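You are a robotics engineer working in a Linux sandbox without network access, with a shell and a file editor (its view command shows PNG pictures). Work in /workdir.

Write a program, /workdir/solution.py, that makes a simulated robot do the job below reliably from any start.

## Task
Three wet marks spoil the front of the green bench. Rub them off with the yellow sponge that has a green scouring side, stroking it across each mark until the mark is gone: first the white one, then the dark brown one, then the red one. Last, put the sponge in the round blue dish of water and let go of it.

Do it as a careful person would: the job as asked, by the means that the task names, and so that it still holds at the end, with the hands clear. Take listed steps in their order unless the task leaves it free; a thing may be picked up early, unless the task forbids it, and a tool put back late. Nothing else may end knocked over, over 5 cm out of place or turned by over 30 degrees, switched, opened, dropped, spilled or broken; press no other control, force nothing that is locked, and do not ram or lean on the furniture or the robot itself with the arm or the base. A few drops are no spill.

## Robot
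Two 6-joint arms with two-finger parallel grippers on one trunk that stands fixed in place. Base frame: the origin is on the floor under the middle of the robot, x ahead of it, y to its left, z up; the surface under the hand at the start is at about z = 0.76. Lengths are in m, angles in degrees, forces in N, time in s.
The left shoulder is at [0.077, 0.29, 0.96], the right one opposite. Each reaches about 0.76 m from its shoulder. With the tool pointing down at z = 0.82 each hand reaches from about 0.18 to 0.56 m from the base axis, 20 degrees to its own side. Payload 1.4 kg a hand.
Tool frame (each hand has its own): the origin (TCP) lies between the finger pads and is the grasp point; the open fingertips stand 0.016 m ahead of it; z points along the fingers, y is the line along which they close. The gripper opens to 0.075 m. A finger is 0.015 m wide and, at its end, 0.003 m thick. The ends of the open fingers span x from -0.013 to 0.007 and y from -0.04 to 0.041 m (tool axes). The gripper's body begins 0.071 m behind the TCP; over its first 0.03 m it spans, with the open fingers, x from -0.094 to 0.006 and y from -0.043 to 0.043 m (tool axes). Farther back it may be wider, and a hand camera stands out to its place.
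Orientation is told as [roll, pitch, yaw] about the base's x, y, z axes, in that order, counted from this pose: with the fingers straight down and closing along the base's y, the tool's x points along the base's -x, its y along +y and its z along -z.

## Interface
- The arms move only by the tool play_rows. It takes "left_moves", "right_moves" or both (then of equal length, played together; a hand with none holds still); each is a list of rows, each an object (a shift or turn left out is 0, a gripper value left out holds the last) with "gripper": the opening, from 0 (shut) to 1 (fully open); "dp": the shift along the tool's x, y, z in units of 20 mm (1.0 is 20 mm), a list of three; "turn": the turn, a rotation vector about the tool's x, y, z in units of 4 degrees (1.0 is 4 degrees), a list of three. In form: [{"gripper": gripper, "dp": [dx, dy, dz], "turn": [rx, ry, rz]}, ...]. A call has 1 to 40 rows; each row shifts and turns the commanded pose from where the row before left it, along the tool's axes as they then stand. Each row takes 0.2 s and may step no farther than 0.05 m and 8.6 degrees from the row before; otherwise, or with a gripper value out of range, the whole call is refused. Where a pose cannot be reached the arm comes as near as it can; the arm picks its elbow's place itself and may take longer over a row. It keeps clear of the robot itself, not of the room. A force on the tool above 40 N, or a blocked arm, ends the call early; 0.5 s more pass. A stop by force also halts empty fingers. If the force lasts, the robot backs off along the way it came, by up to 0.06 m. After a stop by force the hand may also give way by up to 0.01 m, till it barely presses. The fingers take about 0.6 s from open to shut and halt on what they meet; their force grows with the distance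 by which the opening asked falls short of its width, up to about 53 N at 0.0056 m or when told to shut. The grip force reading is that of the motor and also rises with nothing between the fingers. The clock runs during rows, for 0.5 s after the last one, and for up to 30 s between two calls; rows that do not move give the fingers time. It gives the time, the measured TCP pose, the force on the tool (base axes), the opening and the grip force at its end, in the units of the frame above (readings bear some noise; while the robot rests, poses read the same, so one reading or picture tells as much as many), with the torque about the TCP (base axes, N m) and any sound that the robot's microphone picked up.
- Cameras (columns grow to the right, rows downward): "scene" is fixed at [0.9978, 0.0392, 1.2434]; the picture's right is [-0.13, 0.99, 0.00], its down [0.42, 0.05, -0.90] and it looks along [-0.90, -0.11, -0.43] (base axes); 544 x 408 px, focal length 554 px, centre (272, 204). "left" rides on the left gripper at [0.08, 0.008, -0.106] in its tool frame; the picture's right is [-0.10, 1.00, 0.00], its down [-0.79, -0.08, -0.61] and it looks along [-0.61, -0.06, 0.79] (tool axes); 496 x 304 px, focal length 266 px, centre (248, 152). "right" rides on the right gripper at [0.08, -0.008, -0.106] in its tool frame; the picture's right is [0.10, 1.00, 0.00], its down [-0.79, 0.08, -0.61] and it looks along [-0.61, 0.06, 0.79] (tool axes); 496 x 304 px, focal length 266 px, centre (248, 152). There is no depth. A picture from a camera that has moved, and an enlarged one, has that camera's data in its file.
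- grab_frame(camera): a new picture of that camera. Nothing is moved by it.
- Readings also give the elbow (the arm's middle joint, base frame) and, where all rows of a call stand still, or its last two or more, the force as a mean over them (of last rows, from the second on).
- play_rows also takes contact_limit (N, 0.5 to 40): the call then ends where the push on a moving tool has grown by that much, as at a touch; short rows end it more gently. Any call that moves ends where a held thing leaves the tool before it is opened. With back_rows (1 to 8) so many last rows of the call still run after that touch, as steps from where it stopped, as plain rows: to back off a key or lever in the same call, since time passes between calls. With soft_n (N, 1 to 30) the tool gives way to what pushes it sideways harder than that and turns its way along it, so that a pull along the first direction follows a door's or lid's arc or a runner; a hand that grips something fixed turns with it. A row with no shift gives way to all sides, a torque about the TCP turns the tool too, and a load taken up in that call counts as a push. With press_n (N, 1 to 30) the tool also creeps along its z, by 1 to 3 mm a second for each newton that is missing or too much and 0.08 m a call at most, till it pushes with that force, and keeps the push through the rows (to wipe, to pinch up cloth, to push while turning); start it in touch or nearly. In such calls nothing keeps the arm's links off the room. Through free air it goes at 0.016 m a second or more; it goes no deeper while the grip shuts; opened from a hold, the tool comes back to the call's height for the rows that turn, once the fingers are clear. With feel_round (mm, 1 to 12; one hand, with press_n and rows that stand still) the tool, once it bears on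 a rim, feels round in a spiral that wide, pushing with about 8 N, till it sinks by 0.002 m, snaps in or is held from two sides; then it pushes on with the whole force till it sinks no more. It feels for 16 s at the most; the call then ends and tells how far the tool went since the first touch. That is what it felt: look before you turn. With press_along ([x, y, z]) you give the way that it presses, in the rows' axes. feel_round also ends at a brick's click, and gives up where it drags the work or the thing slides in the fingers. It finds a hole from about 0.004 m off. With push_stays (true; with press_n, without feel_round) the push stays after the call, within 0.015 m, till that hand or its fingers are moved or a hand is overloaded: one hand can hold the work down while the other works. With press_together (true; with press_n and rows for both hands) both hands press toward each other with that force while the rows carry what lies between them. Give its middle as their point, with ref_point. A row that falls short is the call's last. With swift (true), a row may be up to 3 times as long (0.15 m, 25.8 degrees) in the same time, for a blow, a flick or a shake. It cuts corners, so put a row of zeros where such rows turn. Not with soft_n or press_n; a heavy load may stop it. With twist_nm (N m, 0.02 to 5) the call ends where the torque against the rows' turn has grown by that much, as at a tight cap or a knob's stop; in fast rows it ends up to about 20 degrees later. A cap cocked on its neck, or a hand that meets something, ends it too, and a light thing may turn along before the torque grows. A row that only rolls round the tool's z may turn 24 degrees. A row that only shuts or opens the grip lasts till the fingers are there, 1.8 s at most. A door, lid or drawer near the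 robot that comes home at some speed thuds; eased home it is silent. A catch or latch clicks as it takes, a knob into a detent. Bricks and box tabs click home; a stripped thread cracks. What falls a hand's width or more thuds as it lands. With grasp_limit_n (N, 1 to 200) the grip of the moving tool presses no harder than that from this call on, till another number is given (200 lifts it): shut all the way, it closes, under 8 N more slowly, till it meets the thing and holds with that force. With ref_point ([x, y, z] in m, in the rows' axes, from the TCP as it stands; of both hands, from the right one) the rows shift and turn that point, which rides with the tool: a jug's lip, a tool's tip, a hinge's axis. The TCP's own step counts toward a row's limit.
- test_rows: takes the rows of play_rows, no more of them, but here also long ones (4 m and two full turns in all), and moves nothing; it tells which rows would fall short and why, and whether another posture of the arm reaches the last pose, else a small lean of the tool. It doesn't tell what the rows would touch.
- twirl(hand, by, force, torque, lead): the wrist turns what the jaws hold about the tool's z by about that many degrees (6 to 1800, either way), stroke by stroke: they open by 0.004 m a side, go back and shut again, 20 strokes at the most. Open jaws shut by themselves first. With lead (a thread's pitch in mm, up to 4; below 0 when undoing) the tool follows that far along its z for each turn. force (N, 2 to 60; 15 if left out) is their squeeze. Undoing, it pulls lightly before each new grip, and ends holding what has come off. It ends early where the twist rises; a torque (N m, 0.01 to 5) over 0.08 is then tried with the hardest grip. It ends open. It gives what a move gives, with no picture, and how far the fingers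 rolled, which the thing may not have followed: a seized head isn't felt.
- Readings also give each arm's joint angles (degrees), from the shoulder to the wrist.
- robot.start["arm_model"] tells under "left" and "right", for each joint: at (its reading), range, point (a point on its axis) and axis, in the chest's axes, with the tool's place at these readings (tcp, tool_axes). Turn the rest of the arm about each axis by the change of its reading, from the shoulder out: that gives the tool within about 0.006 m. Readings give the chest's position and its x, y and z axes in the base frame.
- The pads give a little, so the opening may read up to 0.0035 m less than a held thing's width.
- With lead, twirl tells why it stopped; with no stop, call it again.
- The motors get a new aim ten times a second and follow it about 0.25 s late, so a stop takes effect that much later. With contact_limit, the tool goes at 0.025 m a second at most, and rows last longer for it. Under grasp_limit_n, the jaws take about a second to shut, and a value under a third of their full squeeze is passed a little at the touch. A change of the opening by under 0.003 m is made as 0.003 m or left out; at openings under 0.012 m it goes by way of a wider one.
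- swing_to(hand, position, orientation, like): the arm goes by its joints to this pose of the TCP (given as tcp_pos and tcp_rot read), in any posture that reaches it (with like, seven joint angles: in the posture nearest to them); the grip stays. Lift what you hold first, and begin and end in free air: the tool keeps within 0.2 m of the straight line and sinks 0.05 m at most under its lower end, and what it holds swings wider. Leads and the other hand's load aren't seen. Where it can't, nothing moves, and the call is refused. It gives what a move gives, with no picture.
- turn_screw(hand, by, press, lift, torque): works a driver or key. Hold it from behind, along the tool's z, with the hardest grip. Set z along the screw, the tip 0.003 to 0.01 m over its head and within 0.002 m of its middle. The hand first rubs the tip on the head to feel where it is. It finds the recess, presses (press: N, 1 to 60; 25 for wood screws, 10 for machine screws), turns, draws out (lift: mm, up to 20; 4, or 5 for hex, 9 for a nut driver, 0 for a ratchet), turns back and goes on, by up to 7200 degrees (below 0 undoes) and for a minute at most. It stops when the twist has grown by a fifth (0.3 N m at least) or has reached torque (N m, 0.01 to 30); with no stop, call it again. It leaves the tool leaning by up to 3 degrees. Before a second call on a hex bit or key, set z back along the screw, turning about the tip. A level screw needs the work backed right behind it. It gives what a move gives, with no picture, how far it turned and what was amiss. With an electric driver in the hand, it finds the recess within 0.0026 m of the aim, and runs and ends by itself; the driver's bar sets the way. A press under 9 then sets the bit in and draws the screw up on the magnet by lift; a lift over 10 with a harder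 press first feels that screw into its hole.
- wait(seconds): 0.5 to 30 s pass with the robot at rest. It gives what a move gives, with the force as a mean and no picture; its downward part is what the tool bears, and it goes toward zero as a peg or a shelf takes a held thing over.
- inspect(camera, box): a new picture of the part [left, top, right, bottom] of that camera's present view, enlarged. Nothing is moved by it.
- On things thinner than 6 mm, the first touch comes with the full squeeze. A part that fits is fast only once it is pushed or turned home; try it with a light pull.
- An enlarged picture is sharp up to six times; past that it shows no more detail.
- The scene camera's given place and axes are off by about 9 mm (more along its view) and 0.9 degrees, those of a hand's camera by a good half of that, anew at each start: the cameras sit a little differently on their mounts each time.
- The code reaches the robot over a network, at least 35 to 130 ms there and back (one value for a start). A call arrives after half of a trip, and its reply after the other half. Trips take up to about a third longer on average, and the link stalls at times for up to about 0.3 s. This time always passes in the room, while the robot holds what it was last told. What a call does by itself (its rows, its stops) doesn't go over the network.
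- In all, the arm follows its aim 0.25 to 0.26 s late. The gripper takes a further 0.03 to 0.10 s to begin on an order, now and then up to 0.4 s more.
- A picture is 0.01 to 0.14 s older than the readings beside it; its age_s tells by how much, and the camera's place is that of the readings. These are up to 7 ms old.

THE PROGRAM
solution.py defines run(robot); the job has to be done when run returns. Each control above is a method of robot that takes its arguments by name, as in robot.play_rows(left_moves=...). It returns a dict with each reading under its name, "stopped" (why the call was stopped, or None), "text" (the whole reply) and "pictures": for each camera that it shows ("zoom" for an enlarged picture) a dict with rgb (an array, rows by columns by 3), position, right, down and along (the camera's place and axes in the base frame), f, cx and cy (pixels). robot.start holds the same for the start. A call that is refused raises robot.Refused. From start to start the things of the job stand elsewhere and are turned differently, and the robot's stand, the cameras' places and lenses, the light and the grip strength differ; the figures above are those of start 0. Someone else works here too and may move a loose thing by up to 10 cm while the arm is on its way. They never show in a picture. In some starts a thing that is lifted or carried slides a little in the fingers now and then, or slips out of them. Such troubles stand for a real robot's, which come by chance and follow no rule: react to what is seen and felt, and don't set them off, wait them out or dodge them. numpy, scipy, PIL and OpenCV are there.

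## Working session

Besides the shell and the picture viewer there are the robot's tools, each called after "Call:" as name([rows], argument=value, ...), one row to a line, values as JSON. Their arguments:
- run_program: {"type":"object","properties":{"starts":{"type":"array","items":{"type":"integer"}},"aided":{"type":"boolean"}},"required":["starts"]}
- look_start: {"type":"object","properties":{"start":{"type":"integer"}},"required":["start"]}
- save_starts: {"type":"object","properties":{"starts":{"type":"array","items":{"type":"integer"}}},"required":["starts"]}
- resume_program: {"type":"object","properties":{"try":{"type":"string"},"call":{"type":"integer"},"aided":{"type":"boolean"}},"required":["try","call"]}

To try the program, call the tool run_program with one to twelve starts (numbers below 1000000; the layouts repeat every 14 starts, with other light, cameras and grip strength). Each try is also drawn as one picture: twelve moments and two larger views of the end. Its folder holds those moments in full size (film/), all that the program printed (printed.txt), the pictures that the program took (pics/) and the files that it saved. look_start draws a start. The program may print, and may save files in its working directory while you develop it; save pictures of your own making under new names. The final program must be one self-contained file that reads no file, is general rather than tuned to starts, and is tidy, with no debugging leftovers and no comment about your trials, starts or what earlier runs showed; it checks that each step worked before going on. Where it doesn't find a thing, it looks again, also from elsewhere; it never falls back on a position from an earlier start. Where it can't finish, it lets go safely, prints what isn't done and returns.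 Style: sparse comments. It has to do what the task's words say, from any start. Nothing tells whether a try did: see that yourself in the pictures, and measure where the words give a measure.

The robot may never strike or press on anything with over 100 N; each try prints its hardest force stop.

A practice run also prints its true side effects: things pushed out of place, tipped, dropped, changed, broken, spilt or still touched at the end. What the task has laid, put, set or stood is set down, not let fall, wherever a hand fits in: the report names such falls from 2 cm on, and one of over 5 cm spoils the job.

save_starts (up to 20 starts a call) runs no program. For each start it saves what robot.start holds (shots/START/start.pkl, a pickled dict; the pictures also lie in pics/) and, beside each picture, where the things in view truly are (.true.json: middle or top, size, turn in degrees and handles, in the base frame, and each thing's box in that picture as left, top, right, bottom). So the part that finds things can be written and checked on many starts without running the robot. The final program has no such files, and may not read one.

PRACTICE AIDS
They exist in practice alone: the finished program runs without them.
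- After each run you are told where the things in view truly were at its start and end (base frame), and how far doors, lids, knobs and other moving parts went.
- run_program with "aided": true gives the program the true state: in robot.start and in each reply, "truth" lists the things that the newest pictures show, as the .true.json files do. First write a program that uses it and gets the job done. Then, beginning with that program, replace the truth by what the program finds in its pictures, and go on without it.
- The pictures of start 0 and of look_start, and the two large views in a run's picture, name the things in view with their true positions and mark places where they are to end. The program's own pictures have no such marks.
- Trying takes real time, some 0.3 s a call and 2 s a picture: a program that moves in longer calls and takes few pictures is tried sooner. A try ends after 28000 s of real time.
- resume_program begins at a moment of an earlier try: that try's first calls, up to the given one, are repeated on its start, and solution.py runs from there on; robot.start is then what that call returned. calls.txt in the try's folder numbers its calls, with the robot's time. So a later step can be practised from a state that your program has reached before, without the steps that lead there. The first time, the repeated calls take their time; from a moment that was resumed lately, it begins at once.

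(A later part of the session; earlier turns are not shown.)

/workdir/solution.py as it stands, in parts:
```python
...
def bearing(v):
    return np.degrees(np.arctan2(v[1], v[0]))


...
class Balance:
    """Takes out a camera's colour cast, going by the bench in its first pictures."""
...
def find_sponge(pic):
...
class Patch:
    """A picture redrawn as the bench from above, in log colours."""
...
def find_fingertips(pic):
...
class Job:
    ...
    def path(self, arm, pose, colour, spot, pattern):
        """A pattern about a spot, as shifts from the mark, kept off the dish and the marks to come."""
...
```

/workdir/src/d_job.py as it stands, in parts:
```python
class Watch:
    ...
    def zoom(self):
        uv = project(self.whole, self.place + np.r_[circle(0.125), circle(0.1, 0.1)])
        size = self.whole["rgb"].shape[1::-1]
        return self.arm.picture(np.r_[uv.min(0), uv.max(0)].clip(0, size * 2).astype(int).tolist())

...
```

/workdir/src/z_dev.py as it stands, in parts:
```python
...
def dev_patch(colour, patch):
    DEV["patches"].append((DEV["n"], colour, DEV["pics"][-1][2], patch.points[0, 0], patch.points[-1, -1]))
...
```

```bash
cd /workdir && sed -n 480,900p solution.py
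```

```text
        before, self.now = self.now, patch.contrast(0.06)
        zone = self.zone & ~grow(~patch.free, 7)
        if zone[self.unknown].sum() < 0.6 * self.zone[self.unknown].sum():
            raise Trouble("the mark is hidden")
        changed = tinted(before - self.now, 0.055) | tinted(self.now - before, 0.055)
        changed = zone & morph(changed, cv2.MORPH_OPEN, 2)
        new = tinted(self.now - self.first, 0.1) & tinted(self.now, 0.07)
        left = zone & (np.where(self.unknown, tinted(self.now, 0.15), new) | specks(self.now))
        self.blot = (zone & morph(tinted(self.now, 0.2), cv2.MORPH_OPEN, 5)).sum() > 40
        if not self.blot:
            self.zone &= ~grow(left & ~grow(changed, 7) & (apart(patch.points, rubbed) < 0.03), 3)
        spots = blobs(left & self.zone, 4)
        return patch.points[spots[0]].mean(0) if spots else None, bool(blobs(changed, 40))


def still_between_fingers(first, second):
    """Whether the strip between the fingers stayed as it was in two pictures of a rising hand."""
    a, b = (np.diff(cv2.GaussianBlur(Colours(pic).log[:170, 215:280].mean(1), (1, 0), 0, sigmaY=2), axis=0)
            for pic in (first, second))
    alike = max((a * np.roll(b, rows, 0)).sum() for rows in range(-7, 8))
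    return alike > 0.5 * np.linalg.norm(a) * np.linalg.norm(b)


def find_fingertips(pic):
    c, tips = Colours(pic), []
    for left, right in ((125, 225), (275, 375)):
        value = c.log[85:175, left:right].max(2)
        dark, light = np.percentile(value[60:], 15), np.median(value[:30])
        finger = (value < dark + 0.6 * (light - dark)) & (c.greenness[85:175, left:right] < 0.05)
        found = blobs(morph(finger, cv2.MORPH_OPEN, 3), 200)
        if not found:
            return None
        top = np.nonzero(found[0].any(1))[0][0]
        end = found[0][top:top + 6]
        if not 5 < top < 65 or end.sum() > 70:
            return None
        tips.append([left + middle(end)[0], 85 + top])
    return np.array(tips)


def sightings(pic):
    """List of (name, place, weight) for all that a picture shows of the job."""
    found = [(colour, place, 1.0 if whole else 0.5) for colour, place, whole in find_marks(pic)]
    sponge, dish = find_sponge(pic), find_dish(pic)
    if sponge:
        found.append(("sponge", sponge.place, 1.0))
    if dish is not None:
        found.append(("dish", dish, 1.0))
    return found


def locate(views):
    """Places that the views agree on, allowing each camera to be turned from where it is read."""
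    places, kept = {}, []
    for name in ORDER + ("sponge", "dish"):
        seen = [(k, p, w) for k, (_, _, found) in enumerate(views) for n, p, w in found if n == name]
        groups = [[s for s in seen if apart(s[1], p) < 0.08] for _, p, _ in seen]
        best = max(groups, key=lambda group: sum(s[2] for s in group), default=[])
        if sum(s[2] for s in best) >= 2:
            kept += [(len(places), *s) for s in best]
            places[name] = np.median([s[1] for s in best], 0)
    if not places:
        return {}
    thing, view, point, weight = map(np.array, zip(*kept))
    eye = np.array([v[0]["position"] for v in views])[view]
    slack = np.array([[v[1]] for v in views])

    def unit(v):
        return v / np.linalg.norm(v, axis=1)[:, None]

    def misfit(v):
        twists, flat = v[:3 * len(views)].reshape(-1, 3), v[3 * len(views):].reshape(-1, 2)
        turned = Rotation.from_rotvec(twists[view]).apply(unit(point - eye))
        error = turned - unit(np.c_[flat[thing], point[:, 2]] - eye)
        return np.r_[(error * weight[:, None]).ravel() / 0.015, (twists / slack).ravel()]

    start = np.r_[np.zeros(3 * len(views)), np.ravel([p[:2] for p in places.values()])]
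    flat = least_squares(misfit, start, loss="soft_l1").x[3 * len(views):].reshape(-1, 2)
    return {name: at_height(p, BENCH_Z) for name, p in zip(places, flat)}


# ---------------------------------------------------------------- arms

class Arm:
    JOINTS = [0, 1, 3, 4, 5, 6]

    def __init__(self, robot, side):
        self.robot, self.side, self.sign = robot, side, 1 if side == "left" else -1
        model, chest = robot.start["arm_model"][side], np.array(robot.start["chest position"])
        self.at = np.radians(model["at"])[self.JOINTS]
        self.low, self.high = np.radians(model["range"])[self.JOINTS].T
        self.pivots = np.array(model["point"])[self.JOINTS] + chest
        self.hinges = np.array(model["axis"])[self.JOINTS]
        self.hinges /= np.linalg.norm(self.hinges, axis=1)[:, None]
        self.tcp = np.array(model["tcp"]) + chest
        self.tool = Rotation.from_matrix(np.array(model["tool_axes"]).T).as_matrix()
        self.base = self.pivots[0]
        self.note(robot.start)
        self.command = self.pose.copy()
        self.tips, self.balance = [], Balance()
        self.bias = np.zeros(3)
        self.tilt, self.askew, self.floor = 0, np.zeros(2), GRIP_Z
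        self.held_at, self.held_view = self.pose[:3], None
        self.leads = LEADS.copy()
        self.saw, self.failed_grasps = {}, []

    def note(self, reply):
        self.pose = np.r_[reply[self.side + "_tcp_pos"], reply[self.side + "_tcp_rot"]]
        self.width = reply[self.side + "_grip_width"]
        self.squeeze = reply[self.side + "_finger_force"]
        self.force = reply[self.side + "_force"]
        self.stopped = reply.get("stopped")

    def outward(self, place):
        return bearing(np.asarray(place)[:2] - self.base[:2])

    def reaches(self, pose, spare=0.0):
        """Whether the joints allow this pose, moved outward by spare."""
        goal = pose[:3] + turn(yaw=self.outward(pose)) @ [spare, 0, 0]
        goal_axes, q, before = tool_axes(pose), self.at.copy(), np.inf
        for count in range(60):
            rotation, shift, pivots, hinges = np.eye(3), np.zeros(3), [], []
            steps = Rotation.from_rotvec(self.hinges * (q - self.at)[:, None]).as_matrix()
            for pivot, hinge, step in zip(self.pivots, self.hinges, steps):
                pivots.append(rotation @ pivot + shift)
                hinges.append(rotation @ hinge)
                shift, rotation = pivots[-1] - rotation @ step @ pivot, rotation @ step
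            tcp = rotation @ self.tcp + shift
            twist = Rotation.from_matrix(goal_axes @ (rotation @ self.tool).T).as_rotvec()
            error = np.r_[goal - tcp, 0.2 * twist]
            size = np.linalg.norm(error)
            if size < 0.001 or (count > 12 and size > 0.97 * before):
                break
            jacobian = np.vstack([np.cross(hinges, tcp - pivots).T, 0.2 * np.transpose(hinges)])
            dq = np.linalg.solve(jacobian.T @ jacobian + 3e-4 * np.eye(6), jacobian.T @ error)
            q = np.clip(q + dq * min(1, 0.4 / np.abs(dq).max()), self.low + 0.06, self.high - 0.06)
            before = size
        return size < 0.001

    def spare(self, pose, enough=0.05):
        """How much farther out the arm could hold this pose; below zero if it can't."""
        if self.reaches(pose, enough):
            return enough if self.reaches(pose) else -0.1
        low, high = -0.11, enough
        for _ in range(5):
            half = (low + high) / 2
            low, high = (half, high) if self.reaches(pose, half) else (low, half)
        return low

    def within_reach(self, pose):
        """This pose, drawn in as far as the arm needs."""
        if self.reaches(pose, 0.012):
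            return pose
        inward = self.spare(pose, 0.012) - 0.012
        nearer = pose + np.r_[turn(yaw=self.outward(pose)) @ [inward, 0, 0], 0, 0, 0]
        return nearer if self.reaches(nearer) else pose

    def holding(self, pose):
        """This pose with the height and lean at which the held sponge lies flat on the bench."""
        return np.r_[pose[:2], self.floor, pose[3:5] + self.askew, pose[5]]

    def play(self, rows):
        """Play rows; gives the reason if they did not all run as asked."""
        reply = self.robot.play_rows(**{self.side + "_moves": rows})
        self.note(reply)
        return self.stopped or ("out of reach" if "out of reach" in reply["text"] else None)

    def move(self, goal, step=0.035, rest=0):
        """Move the commanded pose straight to the goal and tell whether it got there."""
        for _ in range(3):
            change, lag, rows = goal - self.command, self.pose - self.command, []
            n = min(36, int(max(np.linalg.norm(change[:3]) / step, np.abs(change[3:]).sum() / 8)) + 1)
            for k in range(n):
                axes, following = (tool_axes(self.command + change * j / n) for j in (k, k + 1))
                twist = Rotation.from_matrix(axes.T @ following).as_rotvec()
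                rows.append({"dp": (axes.T @ change[:3] / n / 0.02).tolist(),
                             "turn": (np.degrees(twist) / 4).tolist()})
            reason = self.play(rows + [{}] * rest)
            if reason is None:
                self.command = goal.copy()
                return True
            self.command = self.pose - lag if reason == "out of reach" else self.pose.copy()
            # The soft sponge can set off the loss alarm while it is still held
            if "left the tool" not in reason or not self.holds():
                break
        return False

    def settle(self, goal, within=0.002, step=0.012, tries=4):
        """Bring the measured pose to the goal, against sag and friction."""
        for attempt in range(tries):
            error = goal - self.pose
            if np.abs(error[:3]).max() < within and np.abs(error[3:]).max() < 1.5:
                break
            if not self.move(self.command + error * (0.8 if attempt else 1), step=step):
                if self.stopped or np.abs(goal - self.pose)[:3].max() > 0.015:
                    raise Trouble(f"the {self.side} hand could not get there")
                break

    def travel(self, goal, height):
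        """Go to the goal, crossing over at no less than this height."""
        way = [goal]
        if apart(self.command, goal) > 0.03 or abs(goal[5] - self.command[5]) > 15:
            way = [np.r_[p[:2], height, p[3:]] for p in (self.command, goal) if p[2] < height - 0.01] + way
        # Near full stretch the arm sways unless it goes slowly
        easy = all(self.reaches(p, 0.035) for p in (self.command, goal))
        step, rest = (0.035, 1) if easy else (0.015, 3)
        arrived = all(self.move(self.within_reach(p), step, rest * (p is goal)) for p in way)
        if np.abs(self.pose - self.command)[:3].max() > 0.025:
            self.command = self.pose.copy()
        return arrived

    def park(self):
        place = stance((0.24, self.sign * 0.38), 1.03, self.sign * 15, 10)
        if np.abs(place - self.command).max() > 1e-6:
            self.travel(place, 0.92)

    def grip(self, opening):
        for _ in range(2):
            if not self.play([{"gripper": opening}, {}, {}]):
                break
            self.command = self.pose.copy()

    def holds(self):
        return self.squeeze > 2.5 and 0.02 < self.width < 0.06

    def viewpoint(self, target, eye):
        """The pose that shows the target from the eye's place, clear of the fingers."""
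        line = target - eye
        tilt = np.degrees(np.arctan2(np.hypot(*line[:2]), -line[2])) - 20
        pose = stance(eye, eye[2], bearing(line), tilt)
        pose[:3] -= tool_axes(pose) @ EYE
        return pose

    def look(self, target, eye):
        self.travel(self.viewpoint(target, eye), 0.92)
        return self.picture()

    def sponge_in_view(self):
        colours = Colours(self.picture())
        return morph(colours.yellow | colours.green, cv2.MORPH_OPEN, 5)[:200, 100:400]

    def picture(self, box=None):
        """A picture whose camera place is corrected by where it shows the fingertips."""
        if box is None:
            reply = self.robot.grab_frame(camera=self.side)
        else:
            reply = self.robot.inspect(camera=self.side, box=box)
        pic, axes = self.balance(reply["pictures"]["zoom" if box else self.side]), tool_axes(self.pose)
        tips = find_fingertips(pic) if box is None and self.width > 0.073 else None
        if tips is not None:
            points = self.pose[:3] + FINGERTIPS @ axes.T
            fit = least_squares(lambda v: (project(pic, points - axes @ v) - tips).ravel(), [0, 0, 0])
            if np.abs(fit.x).max() < 0.015:
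                self.tips.append(fit.x)
        if self.tips:
            pic["position"] = pic["position"] + axes @ np.median(self.tips, 0)
        return pic


class Watch:
    """The view of one place from the hand that does not hold the sponge."""

    def __init__(self, arm, place, eye):
        self.arm, self.eye = arm, eye
        self.aim(place)

    def aim(self, place):
        self.place = at_height(place, BENCH_Z)
        self.whole = self.arm.look(self.place, self.eye)

    def zoom(self):
        uv = project(self.whole, self.place + np.r_[circle(0.125), circle(0.1, 0.1)])
        size = self.whole["rgb"].shape[1::-1]
        return self.arm.picture(np.r_[uv.min(0), uv.max(0)].clip(0, size * 2).astype(int).tolist())

    def patch(self):
        x, y = self.place[:2]
        patch = Patch(self.zoom(), (x - 0.1, x + 0.1, y - 0.1, y + 0.1), 0.001)
        return patch


# ---------------------------------------------------------------- the job

class Job:
    def __init__(self, robot):
        self.robot = robot
        self.arms = [Arm(robot, "left"), Arm(robot, "right")]
        self.todo = list(ORDER) + ["dish"]
        self.places = {}
        self.balance, self.dish_in_scene = Balance(), None
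        self.rubbed = dict.fromkeys(ORDER, 0)
        self.holder, self.lie = None, "flat"
        self.setbacks = self.in_vain = 0
        self.troubles = (Trouble, robot.Refused, ValueError, cv2.error)

    def other(self, arm):
        return self.arms[arm is self.arms[0]]

    def do(self):
        upset = False
        while self.todo and self.setbacks < 20:
            try:
                if upset:
                    self.regroup()
                upset = False
                self.step()
                print("done:", self.todo.pop(0))
                self.in_vain = 0
            except self.troubles as trouble:
                print("setback:", trouble)
                upset = True
                self.setbacks += 1
                self.in_vain += 1

    def step(self):
        if not self.places:
            self.survey(ORDER + ("sponge", "dish"))
        self.follow_dish()
        if self.todo[0] != "dish":
            self.wipe(self.hand_for_next(), self.todo[0])
        elif not self.stowed():
            self.stow(self.hand_for_next())
            if not self.stowed():
                raise Trouble("the sponge is not in the dish")

    def regroup(self):
        holder = self.holder
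        if holder and not holder.holds():
            self.places["sponge"], self.holder = at_height(holder.held_at, BENCH_Z), None
        for arm in self.arms:
            if arm is not self.holder and arm.width < 0.07:
                arm.grip(1)
            if arm.pose[2] < GRIP_Z + 0.04:
                arm.move(np.r_[arm.pose[:2], GRIP_Z + 0.06, arm.pose[3:]], step=0.012)
        if holder:
            self.other(holder).park()

    def leave(self):
        """Let go of whatever is still held and take both hands out of the way."""
        def let_go():
            if self.holder:
                self.lay_down(self.holder, [])

        def let_go_here():
            if self.holder:
                with suppress(*self.troubles):
                    self.touch_down(self.holder, self.holder.floor)
                self.holder.grip(1)

        for action in (self.regroup, let_go, let_go_here, *(arm.park for arm in self.arms)):
            with suppress(*self.troubles):
                action()

    # Finding things

    def scene(self):
        return self.balance(self.robot.grab_frame(camera="scene")["pictures"]["scene"])

    def survey(self, names):
        views = []
        for eye, targets in SURVEY:
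            for arm in self.arms:
                for target in targets if arm is not self.holder else ():
                    pic = arm.look(*np.array([target, eye]) * [1, arm.sign, 1])
                    views.append((pic, 0.07, sightings(pic)))
            pic = self.scene()
            places = locate(views + [(pic, 0.02, sightings(pic))])
            if all(name in places for name in names):
                self.places.update({name: places[name] for name in names})
                if "dish" in names:
                    self.dish_in_scene = find_dish(pic)
                return
        self.setbacks += 3
        raise Trouble("could not find: " + ", ".join(name for name in names if name not in places))

    def follow_dish(self):
        """Take over any shift of the dish that the fixed camera shows; tells whether there was one."""
        before, seen = self.dish_in_scene, find_dish(self.scene())
        moved = before is not None and seen is not None and apart(seen, before) > 0.015
        if moved:
            self.places["dish"] = self.places["dish"] + seen - before
        if moved or before is None:
            self.dish_in_scene = seen
        return moved

    def look_for_sponge(self, arm):
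        """The sponge as this hand's camera sees it from near by."""
        self.other(arm).park()
        for swing, tilt, distance in ((0, 40, 0.27), (0, 40, 0.4), (-arm.sign * 35, 35, 0.36)):
            place = self.places["sponge"]
            line = turn(0, -tilt, arm.outward(place) + swing) @ [0, 0, -distance]
            sponge = find_sponge(arm.look(place, place - line))
            if sponge:
                self.places["sponge"] = at_height(sponge.place, BENCH_Z)
                if sponge.seen > 0.8:
                    return sponge
        if sponge:
            return sponge
        arm.park()
        self.survey(("sponge",))
        raise Trouble("the sponge was not where it was last seen")

    # Choosing hands and poses

    def room(self, pose):
        """Gap between the hand's camera or body and the dish."""
        points = pose[:3] + HAND[:, :3] @ tool_axes(pose).T
        beside = apart(points, self.places["dish"]) - DISH_RIM - 0.035
        return (np.maximum(beside, points[:, 2] - BENCH_Z - DISH_HEIGHT) - HAND[:, 3]).min()

    def best_stance(self, arm, name, tilt):
        """The margin of the easiest pose for holding the sponge on a place, and that pose."""
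        place, best = self.places[name] + arm.bias, (-np.inf, None)
        for swing in (0, 15, -15, 30, -30, 45, -45):
            pose = stance(place, GRIP_Z, arm.outward(place) + swing, tilt)
            ease = min(arm.spare(pose), 0.05 if name == "dish" else 0.02 + self.room(pose))
            if ease > best[0] + 0.003:
                best = ease, pose
            if ease >= 0.05:
                break
        return best
```

```bash
cd /workdir && sed -n 900,1320p solution.py
```

```text
        return best

    def best_grasp(self, arm, place, yaw, errands):
        """The margin of the easiest pose for taking a sponge that lies so, and that pose."""
        best = (-np.inf, None)
        for tilt in TILTS:
            later = min([self.best_stance(arm, name, tilt)[0] for name in errands], default=0.05)
            nearer = arm.outward(place) + wrap(yaw - arm.outward(place), 180)
            for heading in (nearer, nearer - 180 * np.sign(nearer - arm.outward(place))):
                pose = stance(place, GRIP_Z, heading, tilt)
                way = [shifted(pose, ahead, 0, up - APPROACH[-1][1]) for ahead, up in APPROACH]
                ease = min(min(arm.spare(p), 0.02 + self.room(p)) for p in way)
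                ease -= sum(0.02 for p in arm.failed_grasps
                            if apart(p, pose) < 0.03 and np.abs(p - pose).max() < 8)
                score = ease + min(later, 0.05) - (ease < 0.01)
                if score > best[0] + 0.005:
                    best = score, ease, pose
        return best[1:]

    def share_out(self, sponge=None):
        """Which hand takes the sponge up and to each place still to do, with few changes of hands."""
        def strain(arm, name):
            if name == "sponge":
                ease = self.best_grasp(arm, sponge.place, sponge.yaw, [])[0]
            else:
                ease = max(self.best_stance(arm, name, tilt)[0] for tilt in TILTS)
            return (12 if name == "sponge" else 35) * (0.05 - ease) + 10 * (ease < 0.005)

        names = (["sponge"] if sponge else []) + self.todo
        strains = {(arm, name): strain(arm, name) for arm in self.arms for name in names}

        def cost(hands):
            chain = hands if sponge else (self.holder,) + hands
            changes = sum(1.5 - 0.2 * k for k in range(1, len(chain)) if chain[k] is not chain[k - 1])
            return changes + sum(strains[pair] for pair in zip(hands, names))

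        hands = min(product(self.arms, repeat=len(names)), key=cost)
        return dict(zip(names, hands))

    def hand_for_next(self):
        """The hand for the next place, with the sponge well in it."""
        if not self.holder:
            self.take(min(self.arms, key=lambda arm: apart(arm.base, self.places["sponge"])))
        hands, name = self.share_out(), self.todo[0]
        arm = hands[name]
        if (self.holder is not arm or self.best_stance(arm, name, arm.tilt)[0] < 0
                or self.slid(arm) or self.in_vain % 4 == 3):
            self.lay_down(arm, [name for name in self.todo if hands[name] is arm])
            self.take(arm)
        if self.holder is not arm:
            raise Trouble("the sponge did not change hands")
        return arm

    # Taking and leaving the sponge

    def take(self, looker):
        sponge = self.look_for_sponge(looker)
        hands = self.share_out(sponge)
        arm = hands["sponge"]
        if arm is not looker:
            sponge = self.look_for_sponge(arm)
        errands = [name for name in self.todo if hands[name] is arm]
        ease, grasp = self.best_grasp(arm, sponge.place, sponge.yaw, errands)
        if sponge.lie == "edge" or ease < 0:
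            self.nudge(arm, sponge)
            raise Trouble("the sponge lay badly for taking")
        arm.failed_grasps.append(grasp)
        self.approach(arm, sponge, grasp)
        arm.grip(SQUEEZE)
        arm.tilt, arm.held_at = -grasp[4], arm.pose[:3]
        arm.floor = arm.pose[2] if arm.pose[2] < GRIP_Z + 0.035 else GRIP_Z + 0.01
        arm.askew = arm.pose[3:5] - grasp[3:5]
        self.holder, self.lie, self.in_vain = arm, sponge.lie, 0
        arm.held_view = arm.sponge_in_view()
        arm.move(shifted(arm.command, up=0.045), step=0.012)
        self.check_hold(arm)
        arm.failed_grasps.clear()

    def nudge(self, arm, sponge):
        """Push over a sponge on edge, or draw round one that lies badly, never toward the dish."""
        along, across = turn(yaw=sponge.yaw).T[:2]
        outward, dish = sponge.place - arm.base, self.places["dish"]
        gap = apart(sponge.place, dish)
        along, across = np.copysign(1, -along @ outward) * along, np.copysign(1, across @ outward) * across
        aim, z = (0 * along, BENCH_Z + 0.06) if sponge.lie == "edge" else (0.03 * along, GRIP_Z)
        for swing, tilt in product((0, 180, 30, -30, 150, -150, 60, -60, 120, -120), TILTS):
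            side = turn(yaw=swing) @ across
            start, end = sponge.place + aim + np.outer([0.06 + 0.035 * abs(side @ along), -0.025], side)
            track = [stance(p, z, arm.outward(start), tilt) for p in np.linspace(start, end, 5)]
            if (apart(sponge.place - 0.07 * side, dish) > min(0.15, gap + 0.02)
                    and apart(track, dish).min() > min(DISH_RIM + 0.025, gap - 0.008)
                    and min(map(self.room, track)) > -0.02
                    and arm.reaches(shifted(track[0], up=0.05), 0.005) and arm.reaches(track[-1])):
                break
        else:
            raise Trouble("the sponge is out of reach")
        arm.grip(0)
        if arm.travel(shifted(track[0], up=0.05), z + 0.08):
            arm.settle(track[0], 0.005, tries=3)
            arm.move(arm.command + track[-1] - track[0], step=0.008)
            arm.move(shifted(arm.command, up=0.07), step=0.012)

    def approach(self, arm, sponge, grasp):
        """Bring the open fingers round the sponge, steering by the hand's camera."""
        if not arm.travel(shifted(grasp, APPROACH[0][0], 0, APPROACH[0][1]), GRIP_Z + 0.1):
            raise Trouble("the way to the sponge is blocked")
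        centre, axes = sponge.place, turn(yaw=grasp[5])
        for stage, (ahead, up) in enumerate(APPROACH):
            close = stage > 1
            for attempt in range(4):
                level = turn(yaw=bearing(axes[:, 0])) @ axes.T
                shift = level @ (centre + axes @ [ahead, 0, up] - arm.pose[:3])
                within = [0.007, 0.003, 0.004] if close else 0.012
                if attempt and np.all(np.abs(turn(yaw=-grasp[5]) @ shift) < within):
                    break
                if stage or attempt:
                    goal = np.r_[arm.pose[:3] + shift, angles(axes @ turn(0, grasp[4], 0))]
                    arm.settle(goal, 0.003 if close else 0.008, tries=2)
                fit = self.refit(arm, sponge.lie, centre, axes, close)
                if apart(fit.centre, centre) > (0.025 if stage else 0.06):
                    self.places["sponge"] = at_height(fit.place, BENCH_Z)
                    raise Trouble("the sponge has moved")
                centre, axes = fit.centre, fit.axes

    def refit(self, arm, lie, centre, axes, close):
        pic = arm.picture()
        colours = Colours(pic)
        mask = sponge_mask(pic, colours)
        if mask is None:
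            raise Trouble("the sponge is out of sight")
        fit = None if close else Sponge(pic, colours, mask, lie, (centre, bearing(axes[:, 0])))
        if close or not fit.sound:
            fit = Sponge(pic, colours, mask, lie, (centre, 0), known_axes=axes)
        if not fit.sound or fit.match < (0.4 if close else 0.65):
            raise Trouble("the sponge does not lie as it did")
        return fit

    def check_hold(self, arm):
        if not arm.holds():
            raise Trouble("the sponge is not in the hand")
        arm.held_at = arm.pose[:3]

    def slid(self, arm):
        """Whether the sponge no longer sits in the fingers as it was taken."""
        same = overlap(arm.sponge_in_view(), arm.held_view)
        return same < 0.5 or arm.squeeze < 5

    def carry(self, arm, goal):
        """Take the sponge to a pose, low over the bench but clear of the dish."""
        way = np.linspace(arm.command, goal, 8)
        near = any(apart(p, self.places["dish"]) < 0.17 or self.room(p) < 0.02 for p in way)
        arrived = arm.travel(goal, arm.floor + (0.085 if near else 0.045))
        self.check_hold(arm)
        if not arrived:
            raise Trouble("the way is blocked")

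    def touch_down(self, arm, level):
        """Lower the sponge till the hand stops following; gives the hand's lag in free air."""
        arm.move(shifted(arm.command, up=level + 0.02 - arm.pose[2]), step=0.006)
        lag = 0.006
        while True:
            before = arm.pose[2]
            if before < level - 0.04 or not arm.move(shifted(arm.command, up=-0.008), step=0.005):
                raise Trouble("the sponge did not come to rest where it should")
            self.check_hold(arm)
            behind, above = arm.pose[2] - arm.command[2], arm.pose[2] - level
            if before - arm.pose[2] > 0.0068:
                lag = np.clip(behind, 0.005, 0.02)
            elif behind > lag + 0.007 + np.clip(above - 0.008, 0, 0.01):
                break
        if above > 0.028:
            raise Trouble("something is under the sponge")
        return lag

    def set_down(self, arm, level):
        for _ in range(3):
            self.touch_down(arm, level)
            # The joints' slack is taken up before opening, or a finger would swerve into the sponge
            rest = arm.pose[2]
            while arm.pose[2] < rest + 0.003 and arm.command[2] < rest + 0.03:
                if not arm.move(shifted(arm.command, up=0.005), step=0.005):
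                    break
            self.check_hold(arm)
            arm.grip(1)
            self.places["sponge"], self.holder = at_height(arm.pose[:3] - arm.bias, BENCH_Z), None
            low, views = arm.command, []
            for up in (0.03, 0.055):
                arm.move(shifted(low, up=up), step=0.006)
                views.append(arm.picture())
            if not still_between_fingers(*views):
                break
            arm.move(shifted(low, up=-0.01), step=0.006)
            arm.grip(SQUEEZE)
            self.holder = arm
            arm.move(shifted(low, up=0.02), step=0.006)
        else:
            raise Trouble("the sponge clings to a finger")
        arm.move(shifted(low, up=0.1), step=0.015)

    def free_spot(self, giver, taker, errands):
        """A pose that leaves the sponge on clear bench, where the taker can get it."""
        known = np.array([p[:2] for p in self.places.values()], np.float32)
        marks = [self.places[name] for name in self.todo[:-1]]
        low, high = known.min(0) - 0.03, known.max(0) + 0.03
        spots = [np.array([x, y, BENCH_Z]) for x in np.arange(low[0], high[0], 0.02)
                 for y in np.arange(low[1], high[1], 0.02)
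                 if cv2.pointPolygonTest(cv2.convexHull(known), (x, y), True) > -0.025]
        spots = [p for p in spots if apart(p, self.places["dish"]) > 0.175]
        spots.sort(key=lambda p: max(apart(p, giver.base), apart(p, taker.base)))
        best = (-np.inf, None)
        for spot, swing in product(spots, (0, 20, -20, 40, -40)):
            heading = (giver.outward(spot) + taker.outward(spot)) / 2 + swing
            pose = stance(spot, GRIP_Z, heading, giver.tilt)
            lane = [shifted(pose, ahead) for ahead in (0.02, -0.02, -0.07)]
            ease = min([apart(p, mark) - 0.055 for p in lane for mark in marks] + [0.02 + self.room(pose)])
            if ease > best[0]:
                ease = min(ease, giver.spare(shifted(pose, up=0.05)))
            if ease > best[0]:
                ease = min(ease, self.best_grasp(taker, spot, heading, errands)[0])
            if ease > best[0]:
                best = ease, pose
            if ease > 0.035:
                break
        if best[0] < 0:
            raise Trouble("no free spot for changing the grip")
        return best[1]

    def lay_down(self, taker, errands):
        giver = self.holder
        self.other(giver).park()
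        pose = giver.holding(self.free_spot(giver, taker, errands))
        pose[:3] += giver.bias
        self.carry(giver, shifted(pose, up=0.04))
        giver.settle(shifted(pose, up=0.04), 0.006, tries=2)
        self.set_down(giver, giver.floor)

    # Steering the sponge by the other hand's camera

    def watches(self, arm, place):
        """One view of a place after the other, from wherever the hand can get to."""
        eyes = [at_height(place, BENCH_Z) + [-back, arm.sign * aside, up] for back, aside, up in WATCH_FROM]
        eyes = [eye for eye in eyes if arm.spare(arm.viewpoint(place, eye), 0.03) > 0.02
                and arm.reaches(arm.viewpoint(place, eye), -0.03)] or eyes
        for eye in np.roll(eyes, -(self.setbacks // 3), axis=0):
            yield Watch(arm, place, eye)

    def miss(self, arm, pic, target):
        """The level shift that would bring the held sponge over a place of this picture."""
        self.check_hold(arm)
        level = BENCH_Z + SPONGE[2] / 2 + max(0, arm.pose[2] - arm.floor - 0.003)
        seen = find_held_sponge(pic, self.lie, arm.pose[5], at_height(target, level))
        if seen is None:
            raise Trouble("the sponge is not to be seen in the hand")
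        return np.r_[(target - seen)[:2], 0, 0, 0, 0]

    def line_up(self, arm, watch, target, hover):
        """Bring the hovering sponge over a watched place; gives the shift that is still missing."""
        for attempt in range(4):
            miss = self.miss(arm, watch.zoom(), target)
            if np.linalg.norm(miss) < 0.006 or attempt == 3:
                return miss
            goal = np.r_[(arm.pose + miss)[:2], hover[2:]]
            arm.settle(arm.within_reach(goal), 0.004, tries=2)

    # Wiping

    def watch_mark(self, arm, colour):
        """A view of a mark, centred on it as that camera sees it."""
        place = arm.saw.get(colour, self.places[colour])
        for watch in self.watches(arm, place):
            for _ in range(3):
                seen = [p for name, p, _ in find_marks(watch.whole)
                        if name == colour and apart(p, place) < 0.12]
                if not seen or (self.rubbed[colour] and colour in arm.saw):
                    break
                found = min(seen, key=lambda p: apart(p, place))
                if apart(found, watch.place) < 0.035:
                    watch.place = arm.saw[colour] = found
                    return watch
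                watch.aim(found)
            if self.rubbed[colour]:
                return watch
        raise Trouble(f"the {colour} mark is not to be seen")

    def wipe(self, arm, colour):
        """Rub what shows of a mark, then its whole place till that makes no more change."""
        pose = arm.holding(self.best_stance(arm, colour, arm.tilt)[1])
        aside = shifted(pose, -0.055, arm.sign * 0.07, 0.08)
        self.carry(arm, aside)
        watch = self.watch_mark(self.other(arm), colour)
        others = [self.places[name] - self.places[colour] + watch.place for name in self.todo[1:-1]]
        stain = Stain(watch.patch(), watch.place, others, not self.rubbed[colour])
        spot, blind_rounds = watch.place, 0
        while True:
            blind = spot is None
            blind_rounds += blind
            spot = watch.place if blind else spot
            path = self.path(arm, pose, colour, spot - watch.place, ALL_OVER if blind else TO_AND_FRO)
            self.rub(arm, watch, pose, colour, path)
            self.carry(arm, aside)
            spot, changed = stain.remains(watch.patch(), spot)
            if spot is None and blind and (not changed or blind_rounds > 2):
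                return
            if self.rubbed[colour] >= 12:
                if stain.blot:
                    raise Trouble(f"the {colour} mark has not come off")
                return
            if self.follow_dish() and self.room(pose) < -0.02:
                raise Trouble("the dish is in the way")

    def path(self, arm, pose, colour, spot, pattern):
        """A pattern about a spot, as shifts from the mark, kept off the dish and the marks to come."""
        def clear(shift):
            for name in self.todo[1:]:
                offset = np.abs(turn(yaw=-pose[5]) @ (self.places[name] - self.places[colour] - shift))
                gap = np.linalg.norm(np.maximum(offset - np.array(SPONGE) / 2, 0)[:2])
                if gap < (DISH_RIM if name == "dish" else 0.038):
                    return False
            return np.linalg.norm(shift) < 0.095

        def farthest(start, end):
            return next(filter(clear, np.linspace(end, start, 12)), start)

        def reachable(shift):
            return (arm.within_reach(pose + np.r_[shift, 0, 0, 0]) - pose)[:3]

        spot = farthest(np.zeros(3), reachable(spot))
        points = [farthest(spot, spot + turn(yaw=pose[5]) @ [*end, 0]) for end in pattern]
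        return [reachable(p) for p in (points if apart(points[0], spot) > 0.008 else points[1:])]

    def rub(self, arm, watch, pose, colour, path):
        """Set the sponge on a path and stroke along it. The pose for the mark is corrected in place."""
        landing = np.r_[path[0], 0, 0, 0]
        hover = shifted(pose, up=0.035) + landing
        self.carry(arm, hover)
        self.line_up(arm, watch, watch.place + path[0], hover)
        self.rubbed[colour] += 1
        lag = self.touch_down(arm, arm.floor)
        arm.floor = arm.pose[2]
        miss = self.miss(arm, watch.zoom(), watch.place + path[0])
        if np.linalg.norm(miss) > 0.06:
            raise Trouble("the sponge is not on the mark")
        pose[:3] = (arm.pose + miss - landing)[:3]
        arm.bias = at_height(pose[:3] - self.places[colour], 0)
        # The arm is stiffer near its shoulder, so less depth gives the same push
        pressed = shifted(pose, up=-lag - PRESS * np.clip(apart(pose, arm.base) / 0.5, 0.6, 1.1))
        arm.move(np.r_[arm.command[:2], pressed[2], arm.command[3:]], step=0.004, rest=4)
        for start, end in zip(path, path[1:]):
            if apart(start, end) > 0.005:
                self.stroke(arm, pressed + np.r_[end, 0, 0, 0], end - start)
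        arm.move(np.r_[arm.pose[:2], arm.floor + 0.04, pose[3:]], step=0.012)
        self.check_hold(arm)

    def stroke(self, arm, goal, way):
        """One stroke, leading by as much as friction has held the hand back that way before."""
        kind = round((bearing(way) - goal[5]) / 90) % 4
        lead = arm.leads[kind]
        end = arm.within_reach(shifted(goal, *lead[:3]) + np.r_[0, 0, 0, lead[3:]])
        if end[2] > arm.command[2] + 0.01:
            arm.move(np.r_[arm.command[:2], end[2], arm.command[3:]], step=0.01)
        ran = arm.move(end, step=0.01)
        self.check_hold(arm)
        # A hand that wedges itself against the bench strokes higher from then on
        wedged = not ran or arm.force[2] > 13 or (kind == 0 and arm.pose[4] - goal[4] > 3)
        lead[2] += 0.008 if wedged else -0.0005
        if not wedged:
            behind = arm.command - arm.pose
            behind[:3] = turn(yaw=-goal[5]) @ [*behind[:2], lead[2]]
            lead += 0.7 * (behind - lead)
        lead[:] = lead.clip(LEADS[kind] - [0.012, 0.012, 0, 2, 2, 0],
                            LEADS[kind] + [0.012, 0.012, 0.02, 2, 2, 0])

    # Putting the sponge away

    def watch_dish(self, arm):
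        for watch in self.watches(arm, self.places["dish"]):
            for _ in range(3):
                found = find_dish(watch.whole)
                if found is None:
                    break
                if apart(found, watch.place) < 0.04:
                    watch.place = at_height(found, BENCH_Z)
                    return watch, found
                watch.aim(found)
        self.survey(("dish",))
        raise Trouble("the dish was not where it was last seen")

    def stow(self, arm):
        self.other(arm).park()
        hover = shifted(arm.holding(self.best_stance(arm, "dish", arm.tilt)[1]), up=0.08)
        self.carry(arm, shifted(hover, up=0.005))
        if self.follow_dish():
            raise Trouble("the dish has moved")
        watch, dish = self.watch_dish(self.other(arm))
        arm.settle(arm.within_reach(hover), 0.004, tries=2)
        closer = find_dish(watch.zoom())
        dish = dish if closer is None else closer
        miss = self.line_up(arm, watch, dish, hover)
        self.places["dish"] = at_height((arm.pose + miss)[:3] - arm.bias, BENCH_Z)
        if np.linalg.norm(miss) > 0.015 or self.follow_dish():
            raise Trouble("the sponge is not over the dish")
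        self.set_down(arm, arm.floor + 0.007)

    def stowed(self):
        """Whether the sponge lies in the dish, out of the hands."""
        if self.holder or apart(self.places["sponge"], self.places["dish"]) > 0.15:
            return False
        nearer = min(self.arms, key=lambda arm: apart(arm.pose, self.places["dish"]))
        nearer.park()
        watch, dish = self.watch_dish(self.other(nearer))
        return lies_in_dish(watch.zoom(), dish)


def run(robot):
    job = Job(robot)
    job.do()
    job.leave()
    if job.todo:
        print("not done:", ", ".join(job.todo))
```

```bash
cd /workdir && python - <<'E'
import cv2,numpy as np
d='runs/041_start2006/pics/'
n=['000_scene','011_scene','032_scene','016_left','018_left','021_left','023_left','025_left','027_left','030_left','034_left','037_left']
ims=[]
for k in n:
    im=cv2.resize(cv2.imread(d+k+'.png'),(496,330)); cv2.putText(im,k,(4,18),0,.6,(0,255,255),2); ims.append(im)
cv2.imwrite('/tmp/s2006.png',np.vstack([np.hstack(ims[i:i+3]) for i in range(0,12,3)]))
E
```

```text
(no output)
```

View /tmp/s2006.png

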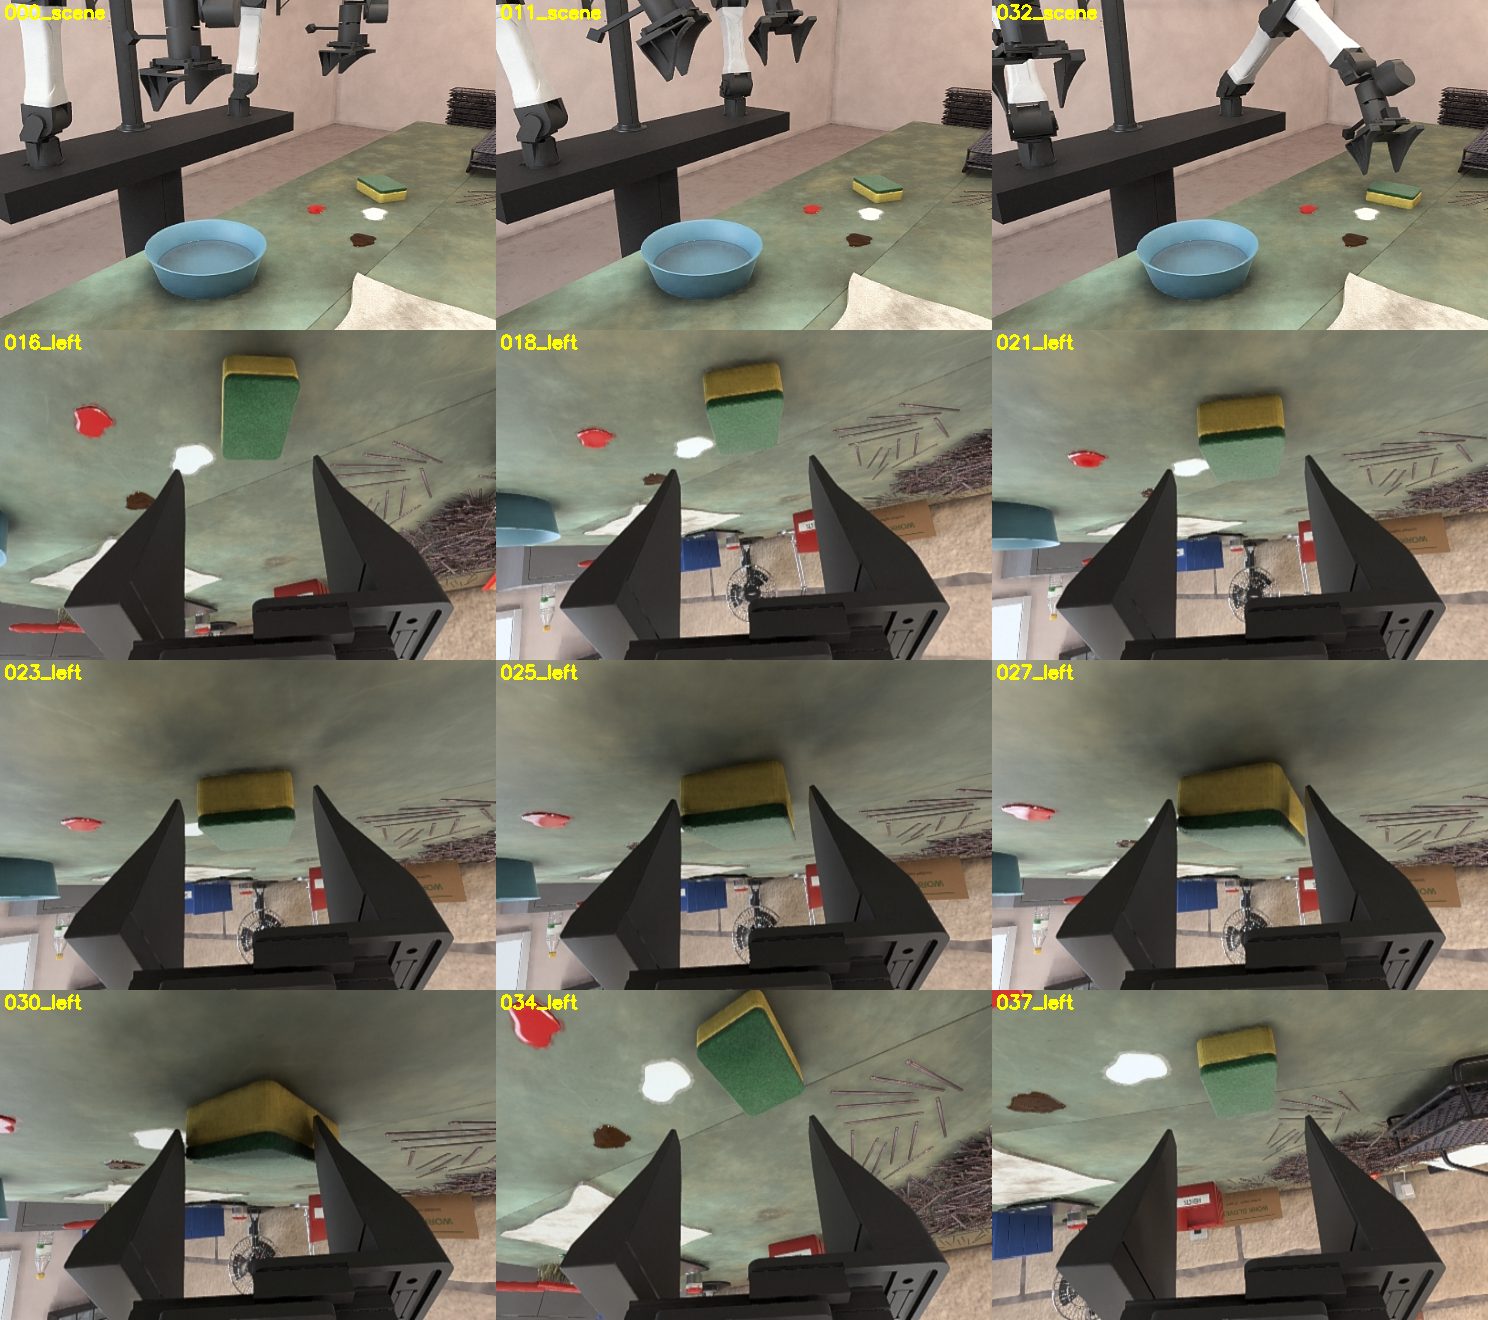

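```bash
cd /workdir && cat > /tmp/an.py <<'E'
import sys,json,glob,numpy as np
sys.path.insert(0,'/workdir')
import solution as S
from PIL import Image
def load(p):
    j=json.load(open(p[:-4]+'.json')); d={k:np.array(v) if isinstance(v,list) else v for k,v in j.items()}
    d['rgb']=np.array(Image.open(p).convert('RGB')); return d
d='runs/041_start2006/pics/'
print(open(d+'023_left.json').read())
bal=S.Balance()
np.set_printoptions(precision=4,suppress=True)
for k in ['002','004','016','018','021','023','025','027','030','034','037','040','043','046','048','050','052']:
    pic=bal(load(d+k+'_left.png'))
    s=S.find_sponge(pic)
    tips=S.find_fingertips(pic)
    print(k,pic['position'],'bearing',round(S.bearing(pic['down']),1),'tips',None if tips is None else tips.ravel(), None if s is None else (s.centre,round(s.yaw,1),round(s.match,2)))
E
python /tmp/an.py; ls dev; sed -n 1,60p src/z_dev.py
```

```text
{"position": [0.3974, 0.2676, 0.8298], "right": [0.5454, 0.8382, -0.0048], "down": [0.1982, -0.1234, 0.9724], "along": [0.8144, -0.5313, -0.2334], "f": 265.5, "cx": 248.0, "cy": 152.0, "age_s": 0.039}
002 [0.1989 0.2295 1.1198] bearing -19.4 tips [176.7174 129.     317.1667 115.    ] (array([0.5833, 0.1714, 0.7612]), np.float64(-26.2), np.float64(0.94))
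004 [0.2034 0.2271 1.1207] bearing -38.6 tips [175.6455 130.     317.8953 116.    ] (array([0.571 , 0.158 , 0.7613]), np.float64(153.8), np.float64(0.94))
016 [0.395  0.2083 0.9716] bearing -25.0 tips [176.6026 129.     318.4556 117.    ] (array([0.5695, 0.1547, 0.7739]), np.float64(-26.6), np.float64(0.97))
018 [0.3656 0.2643 0.904 ] bearing -44.6 tips None (array([0.5686, 0.1543, 0.7768]), np.float64(-28.4), np.float64(0.97))
021 [0.3831 0.2699 0.8656] bearing -34.6 tips [177.5    131.     317.1757 118.    ] (array([0.5695, 0.1552, 0.7748]), np.float64(151.3), np.float64(0.97))
023 [0.3974 0.2676 0.8298] bearing -31.9 tips [177.0319 131.     317.0758 118.    ] (array([0.5766, 0.1599, 0.7615]), np.float64(46.2), np.float64(0.75))
025 [0.4259 0.2522 0.823 ] bearing -33.0 tips [176.225 132.    319.25  123.   ] (array([0.574 , 0.1338, 0.7635]), np.float64(73.4), np.float64(0.75))
027 [0.4343 0.2424 0.8205] bearing -24.3 tips [176.8    132.     324.6379 129.    ] (array([0.5959, 0.1455, 0.7621]), np.float64(-9.4), np.float64(0.91))
030 [0.4696 0.2227 0.8191] bearing -20.5 tips [171.825  137.     324.9769 133.    ] (array([0.6256, 0.1339, 0.7606]), np.float64(2.7), np.float64(0.85))
034 [0.4574 0.19   0.9691] bearing -25.2 tips [176.6951 130.     317.6951 118.    ] (array([0.6158, 0.1424, 0.7752]), np.float64(7.9), np.float64(0.97))
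037 [0.3861 0.1213 0.9018] bearing -12.9 tips [177.1596 131.     317.9894 117.    ] (array([0.6194, 0.1442, 0.7766]), np.float64(8.1), np.float64(0.97))
040 [0.4039 0.129  0.8618] bearing 5.1 tips [177.9865 130.     318.0135 117.    ] (array([0.6199, 0.1475, 0.775 ]), np.float64(8.3), np.float64(0.97))
043 [0.4125 0.1323 0.8254] bearing 5.3 tips [178.1452 131.     317.0278 116.    ] (array([0.6234, 0.1377, 0.7654]), np.float64(106.4), np.float64(0.76))
046 [0.4469 0.1339 0.8221] bearing 7.1 tips [173.2941 142.     322.2105 123.    ] (array([0.6221, 0.1456, 0.7703]), np.float64(4.8), np.float64(0.95))
048 [0.4865 0.1403 0.8194] bearing 6.1 tips None (array([0.6219, 0.144 , 0.7728]), np.float64(6.3), np.float64(0.95))
050 [0.4858 0.1381 0.8157] bearing 6.2 tips None (array([0.6216, 0.1383, 0.7692]), np.float64(0.9), np.float64(0.91))
052 [0.4844 0.1345 0.8155] bearing 4.3 tips None (array([0.652 , 0.1412, 0.749 ]), np.float64(101.5), np.float64(0.93))
__pycache__
bench.py
cal1.py
cal2.py
cal3.py
check.py
cling.py
cling2.py
dbg.py
ed.py
ev_held.py
ev_marks.py
ev_scene.py
exp.py
exp_t.py
held.py
inject.py
lib.py
load.py
m_a.png
m_b.png
m_c.png
m_d.png
m_e.png
mk.sh
mkexp.sh
mont.py
old
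pat.py
pics.py
plan1.py
probe.py
reach.py
rect.png
rect.py
relz.py
res.py
seqs.py
snag.py
solution_010.py
stain.py
strokes.py
t.png
t2.png
t3.png
tab.py
tile.py
tips.py
tipview.py
tl.py
tv.py
vis.py


import pickle, time, json
np.set_printoptions(precision=4, suppress=True, linewidth=220, legacy="1.25" if np.__version__ > "2" else False)
DEV = {"pics": [], "patches": [], "bench": [], "n": 0, "t": 0, "reply": None}
def dev(*a):
    print(f"[{DEV['n']} {DEV['t']}]", *a, file=DEV["f"], flush=True)
def dev_start(robot):
    DEV["f"] = open("log.txt", "w"); DEV["robot"] = robot; DEV["t0"] = time.time()
    DEV["truth"] = {x["name"]: x for x in robot.start.get("truth", [])}
def dev_seen(reply):
    DEV["n"] += 1; DEV["t"] = reply.get("time_s", DEV["t"]); DEV["reply"] = reply
    for x in reply.get("truth", []):
        old = DEV["truth"].get(x["name"])
        if old and "dish" in x["name"] and apart(old["centre"], x["centre"]) > 0.004:
            dev("DISH MOVED", old["centre"], x["centre"])
        DEV["truth"][x["name"]] = x
def dev_reply(arm, reply):
    dev_seen(reply)
    if reply["stopped"] or "out of reach" in reply["text"]:
        dev("STOP", arm.side, reply["stopped"], [l for l in reply["text"].split("\n") if "reach" in l], arm.command, arm.pose, arm.width, arm.squeeze)
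    extra = [k for k in reply if not k.startswith(("left_", "right_", "chest", "text", "time", "truth", "pict", "stop", "left joints", "right joints"))]
    if extra: dev("EXTRA", {k: reply[k] for k in extra})
def dev_picture(arm, reply, pic):
    dev_seen(reply)
    DEV["pics"].append((DEV["n"], arm.side, pic, arm.pose.copy(), reply.get("truth")))
def dev_truth(tag, arm):
    out = ""
    if DEV["truth"]:
        r = DEV["robot"].grab_frame(camera=arm.side); dev_seen(r)
        DEV["pics"].append((DEV["n"], arm.side + " " + tag, r["pictures"][arm.side], arm.pose.copy(), r.get("truth")))
        s = DEV["truth"].get("sponge"); d = [x for k, x in DEV["truth"].items() if "dish" in k]
        if s:
            c = np.array(s["corners"])
            out = f"sponge {s['centre']} zs {c[:, 2]} rel {turn(yaw=-arm.pose[5]) @ (np.array(s['centre']) - arm.pose[:3])} dish-sponge {(np.array(d[0]['centre']) - s['centre'])[:2] if d else None}"
    dev(tag, arm.side, arm.pose, "err", (arm.pose - arm.command)[:3], arm.width, arm.squeeze, out)
def dev_patch(colour, patch):
    DEV["patches"].append((DEV["n"], colour, DEV["pics"][-1][2], patch.points[0, 0], patch.points[-1, -1]))
def dev_end(job):
    dev("END", job.todo, job.setbacks, round(time.time() - DEV["t0"]))
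    dev_bench(job)
    pickle.dump({k: DEV[k] for k in ("pics", "patches", "bench")}, open("log.pkl", "wb"))
def dev_state(job):
    a=lambda v: v.tolist() if isinstance(v,np.ndarray) else v
    st={"todo":job.todo,"places":{k:a(v) for k,v in job.places.items()},"dish_in_scene":a(job.dish_in_scene),"rubbed":job.rubbed,"holder":job.holder and job.holder.side,"lie":job.lie,
        "arms":[{k:a(getattr(m,k)) for k in ("command","pose","width","squeeze","bias","tilt","askew","floor","held_at","leads")}|{"tips":[a(t) for t in m.tips],"saw":{k:a(v) for k,v in m.saw.items()}} for m in job.arms]}
    open("states.txt","a").write(f"{DEV['n']} {json.dumps(st, default=float)}\n")
def dev_bench(job):
    ps = [job.places[c] for c in ORDER if c in job.places]
    if len(ps) < 3 or job.holder: return
    c = np.mean(ps, 0); arm = job.arms[0]
    with suppress(Trouble):
        w = Watch(arm, c, c + [-0.22, 0.08, 0.38])
        for dx, dy in ((-.09, -.1), (-.09, .1), (.09, -.1), (.09, .1)):
            w.aim(c + [dx, dy, 0]); pic = w.zoom()
            DEV["bench"].append((pic, w.place))
        arm.park()
```

```bash
cd /workdir && cat build.py && grep -n -A6 "def patch" src/c_arm.py
```

```text
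import sys,re
final='--final' in sys.argv
parts=['a_head','b_vision','c_arm','d_job']+([] if final else ['z_dev'])
s=''
for n in parts:
    s=s.rstrip('\n')+('\n\n\n' if s else '')+open(f'/workdir/src/{n}.py').read().lstrip('\n')
if final: s=''.join(l for l in s.splitlines(True) if not l.rstrip().endswith('# dev'))
for f in [a for a in sys.argv[1:] if a.endswith('.py')]: s+='\n\n'+open(f).read()
compile(s,'solution.py','exec')
open('/workdir/solution.py','w').write(s.rstrip('\n')+'\n')
print(len(s.splitlines()),'lines')
```

```bash
cd /workdir && grep -rn -B3 -A4 "patch = Patch(self.zoom" src/*.py
```

```text
src/d_job.py-18-
src/d_job.py-19-    def patch(self):
src/d_job.py-20-        x, y = self.place[:2]
src/d_job.py:21:        patch = Patch(self.zoom(), (x - 0.1, x + 0.1, y - 0.1, y + 0.1), 0.001)
src/d_job.py-22-        dev_patch("", patch)  # dev
src/d_job.py-23-        return patch
src/d_job.py-24-
src/d_job.py-25-
```

```bash
cd /workdir && python - <<'E'
p='src/d_job.py'; s=open(p).read()
old='''        patch = Patch(self.zoom(), (x - 0.1, x + 0.1, y - 0.1, y + 0.1), 0.001)
        dev_patch("", patch)  # dev
        return patch
'''
new='''        patch = Patch(self.zoom(), (x - 0.1, x + 0.1, y - 0.1, y + 0.1), 0.001)  # dev
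        dev_patch("", patch)  # dev
        return patch  # dev
        return Patch(self.zoom(), (x - 0.1, x + 0.1, y - 0.1, y + 0.1), 0.001)
'''
assert s.count(old)==1
open(p,'w').write(s.replace(old,new))
E
python build.py --final && diff final_v2.py solution.py; cp solution.py final_v3.py
```

```text
1317 lines
757,758c757
<         patch = Patch(self.zoom(), (x - 0.1, x + 0.1, y - 0.1, y + 0.1), 0.001)
<         return patch
---
>         return Patch(self.zoom(), (x - 0.1, x + 0.1, y - 0.1, y + 0.1), 0.001)
```

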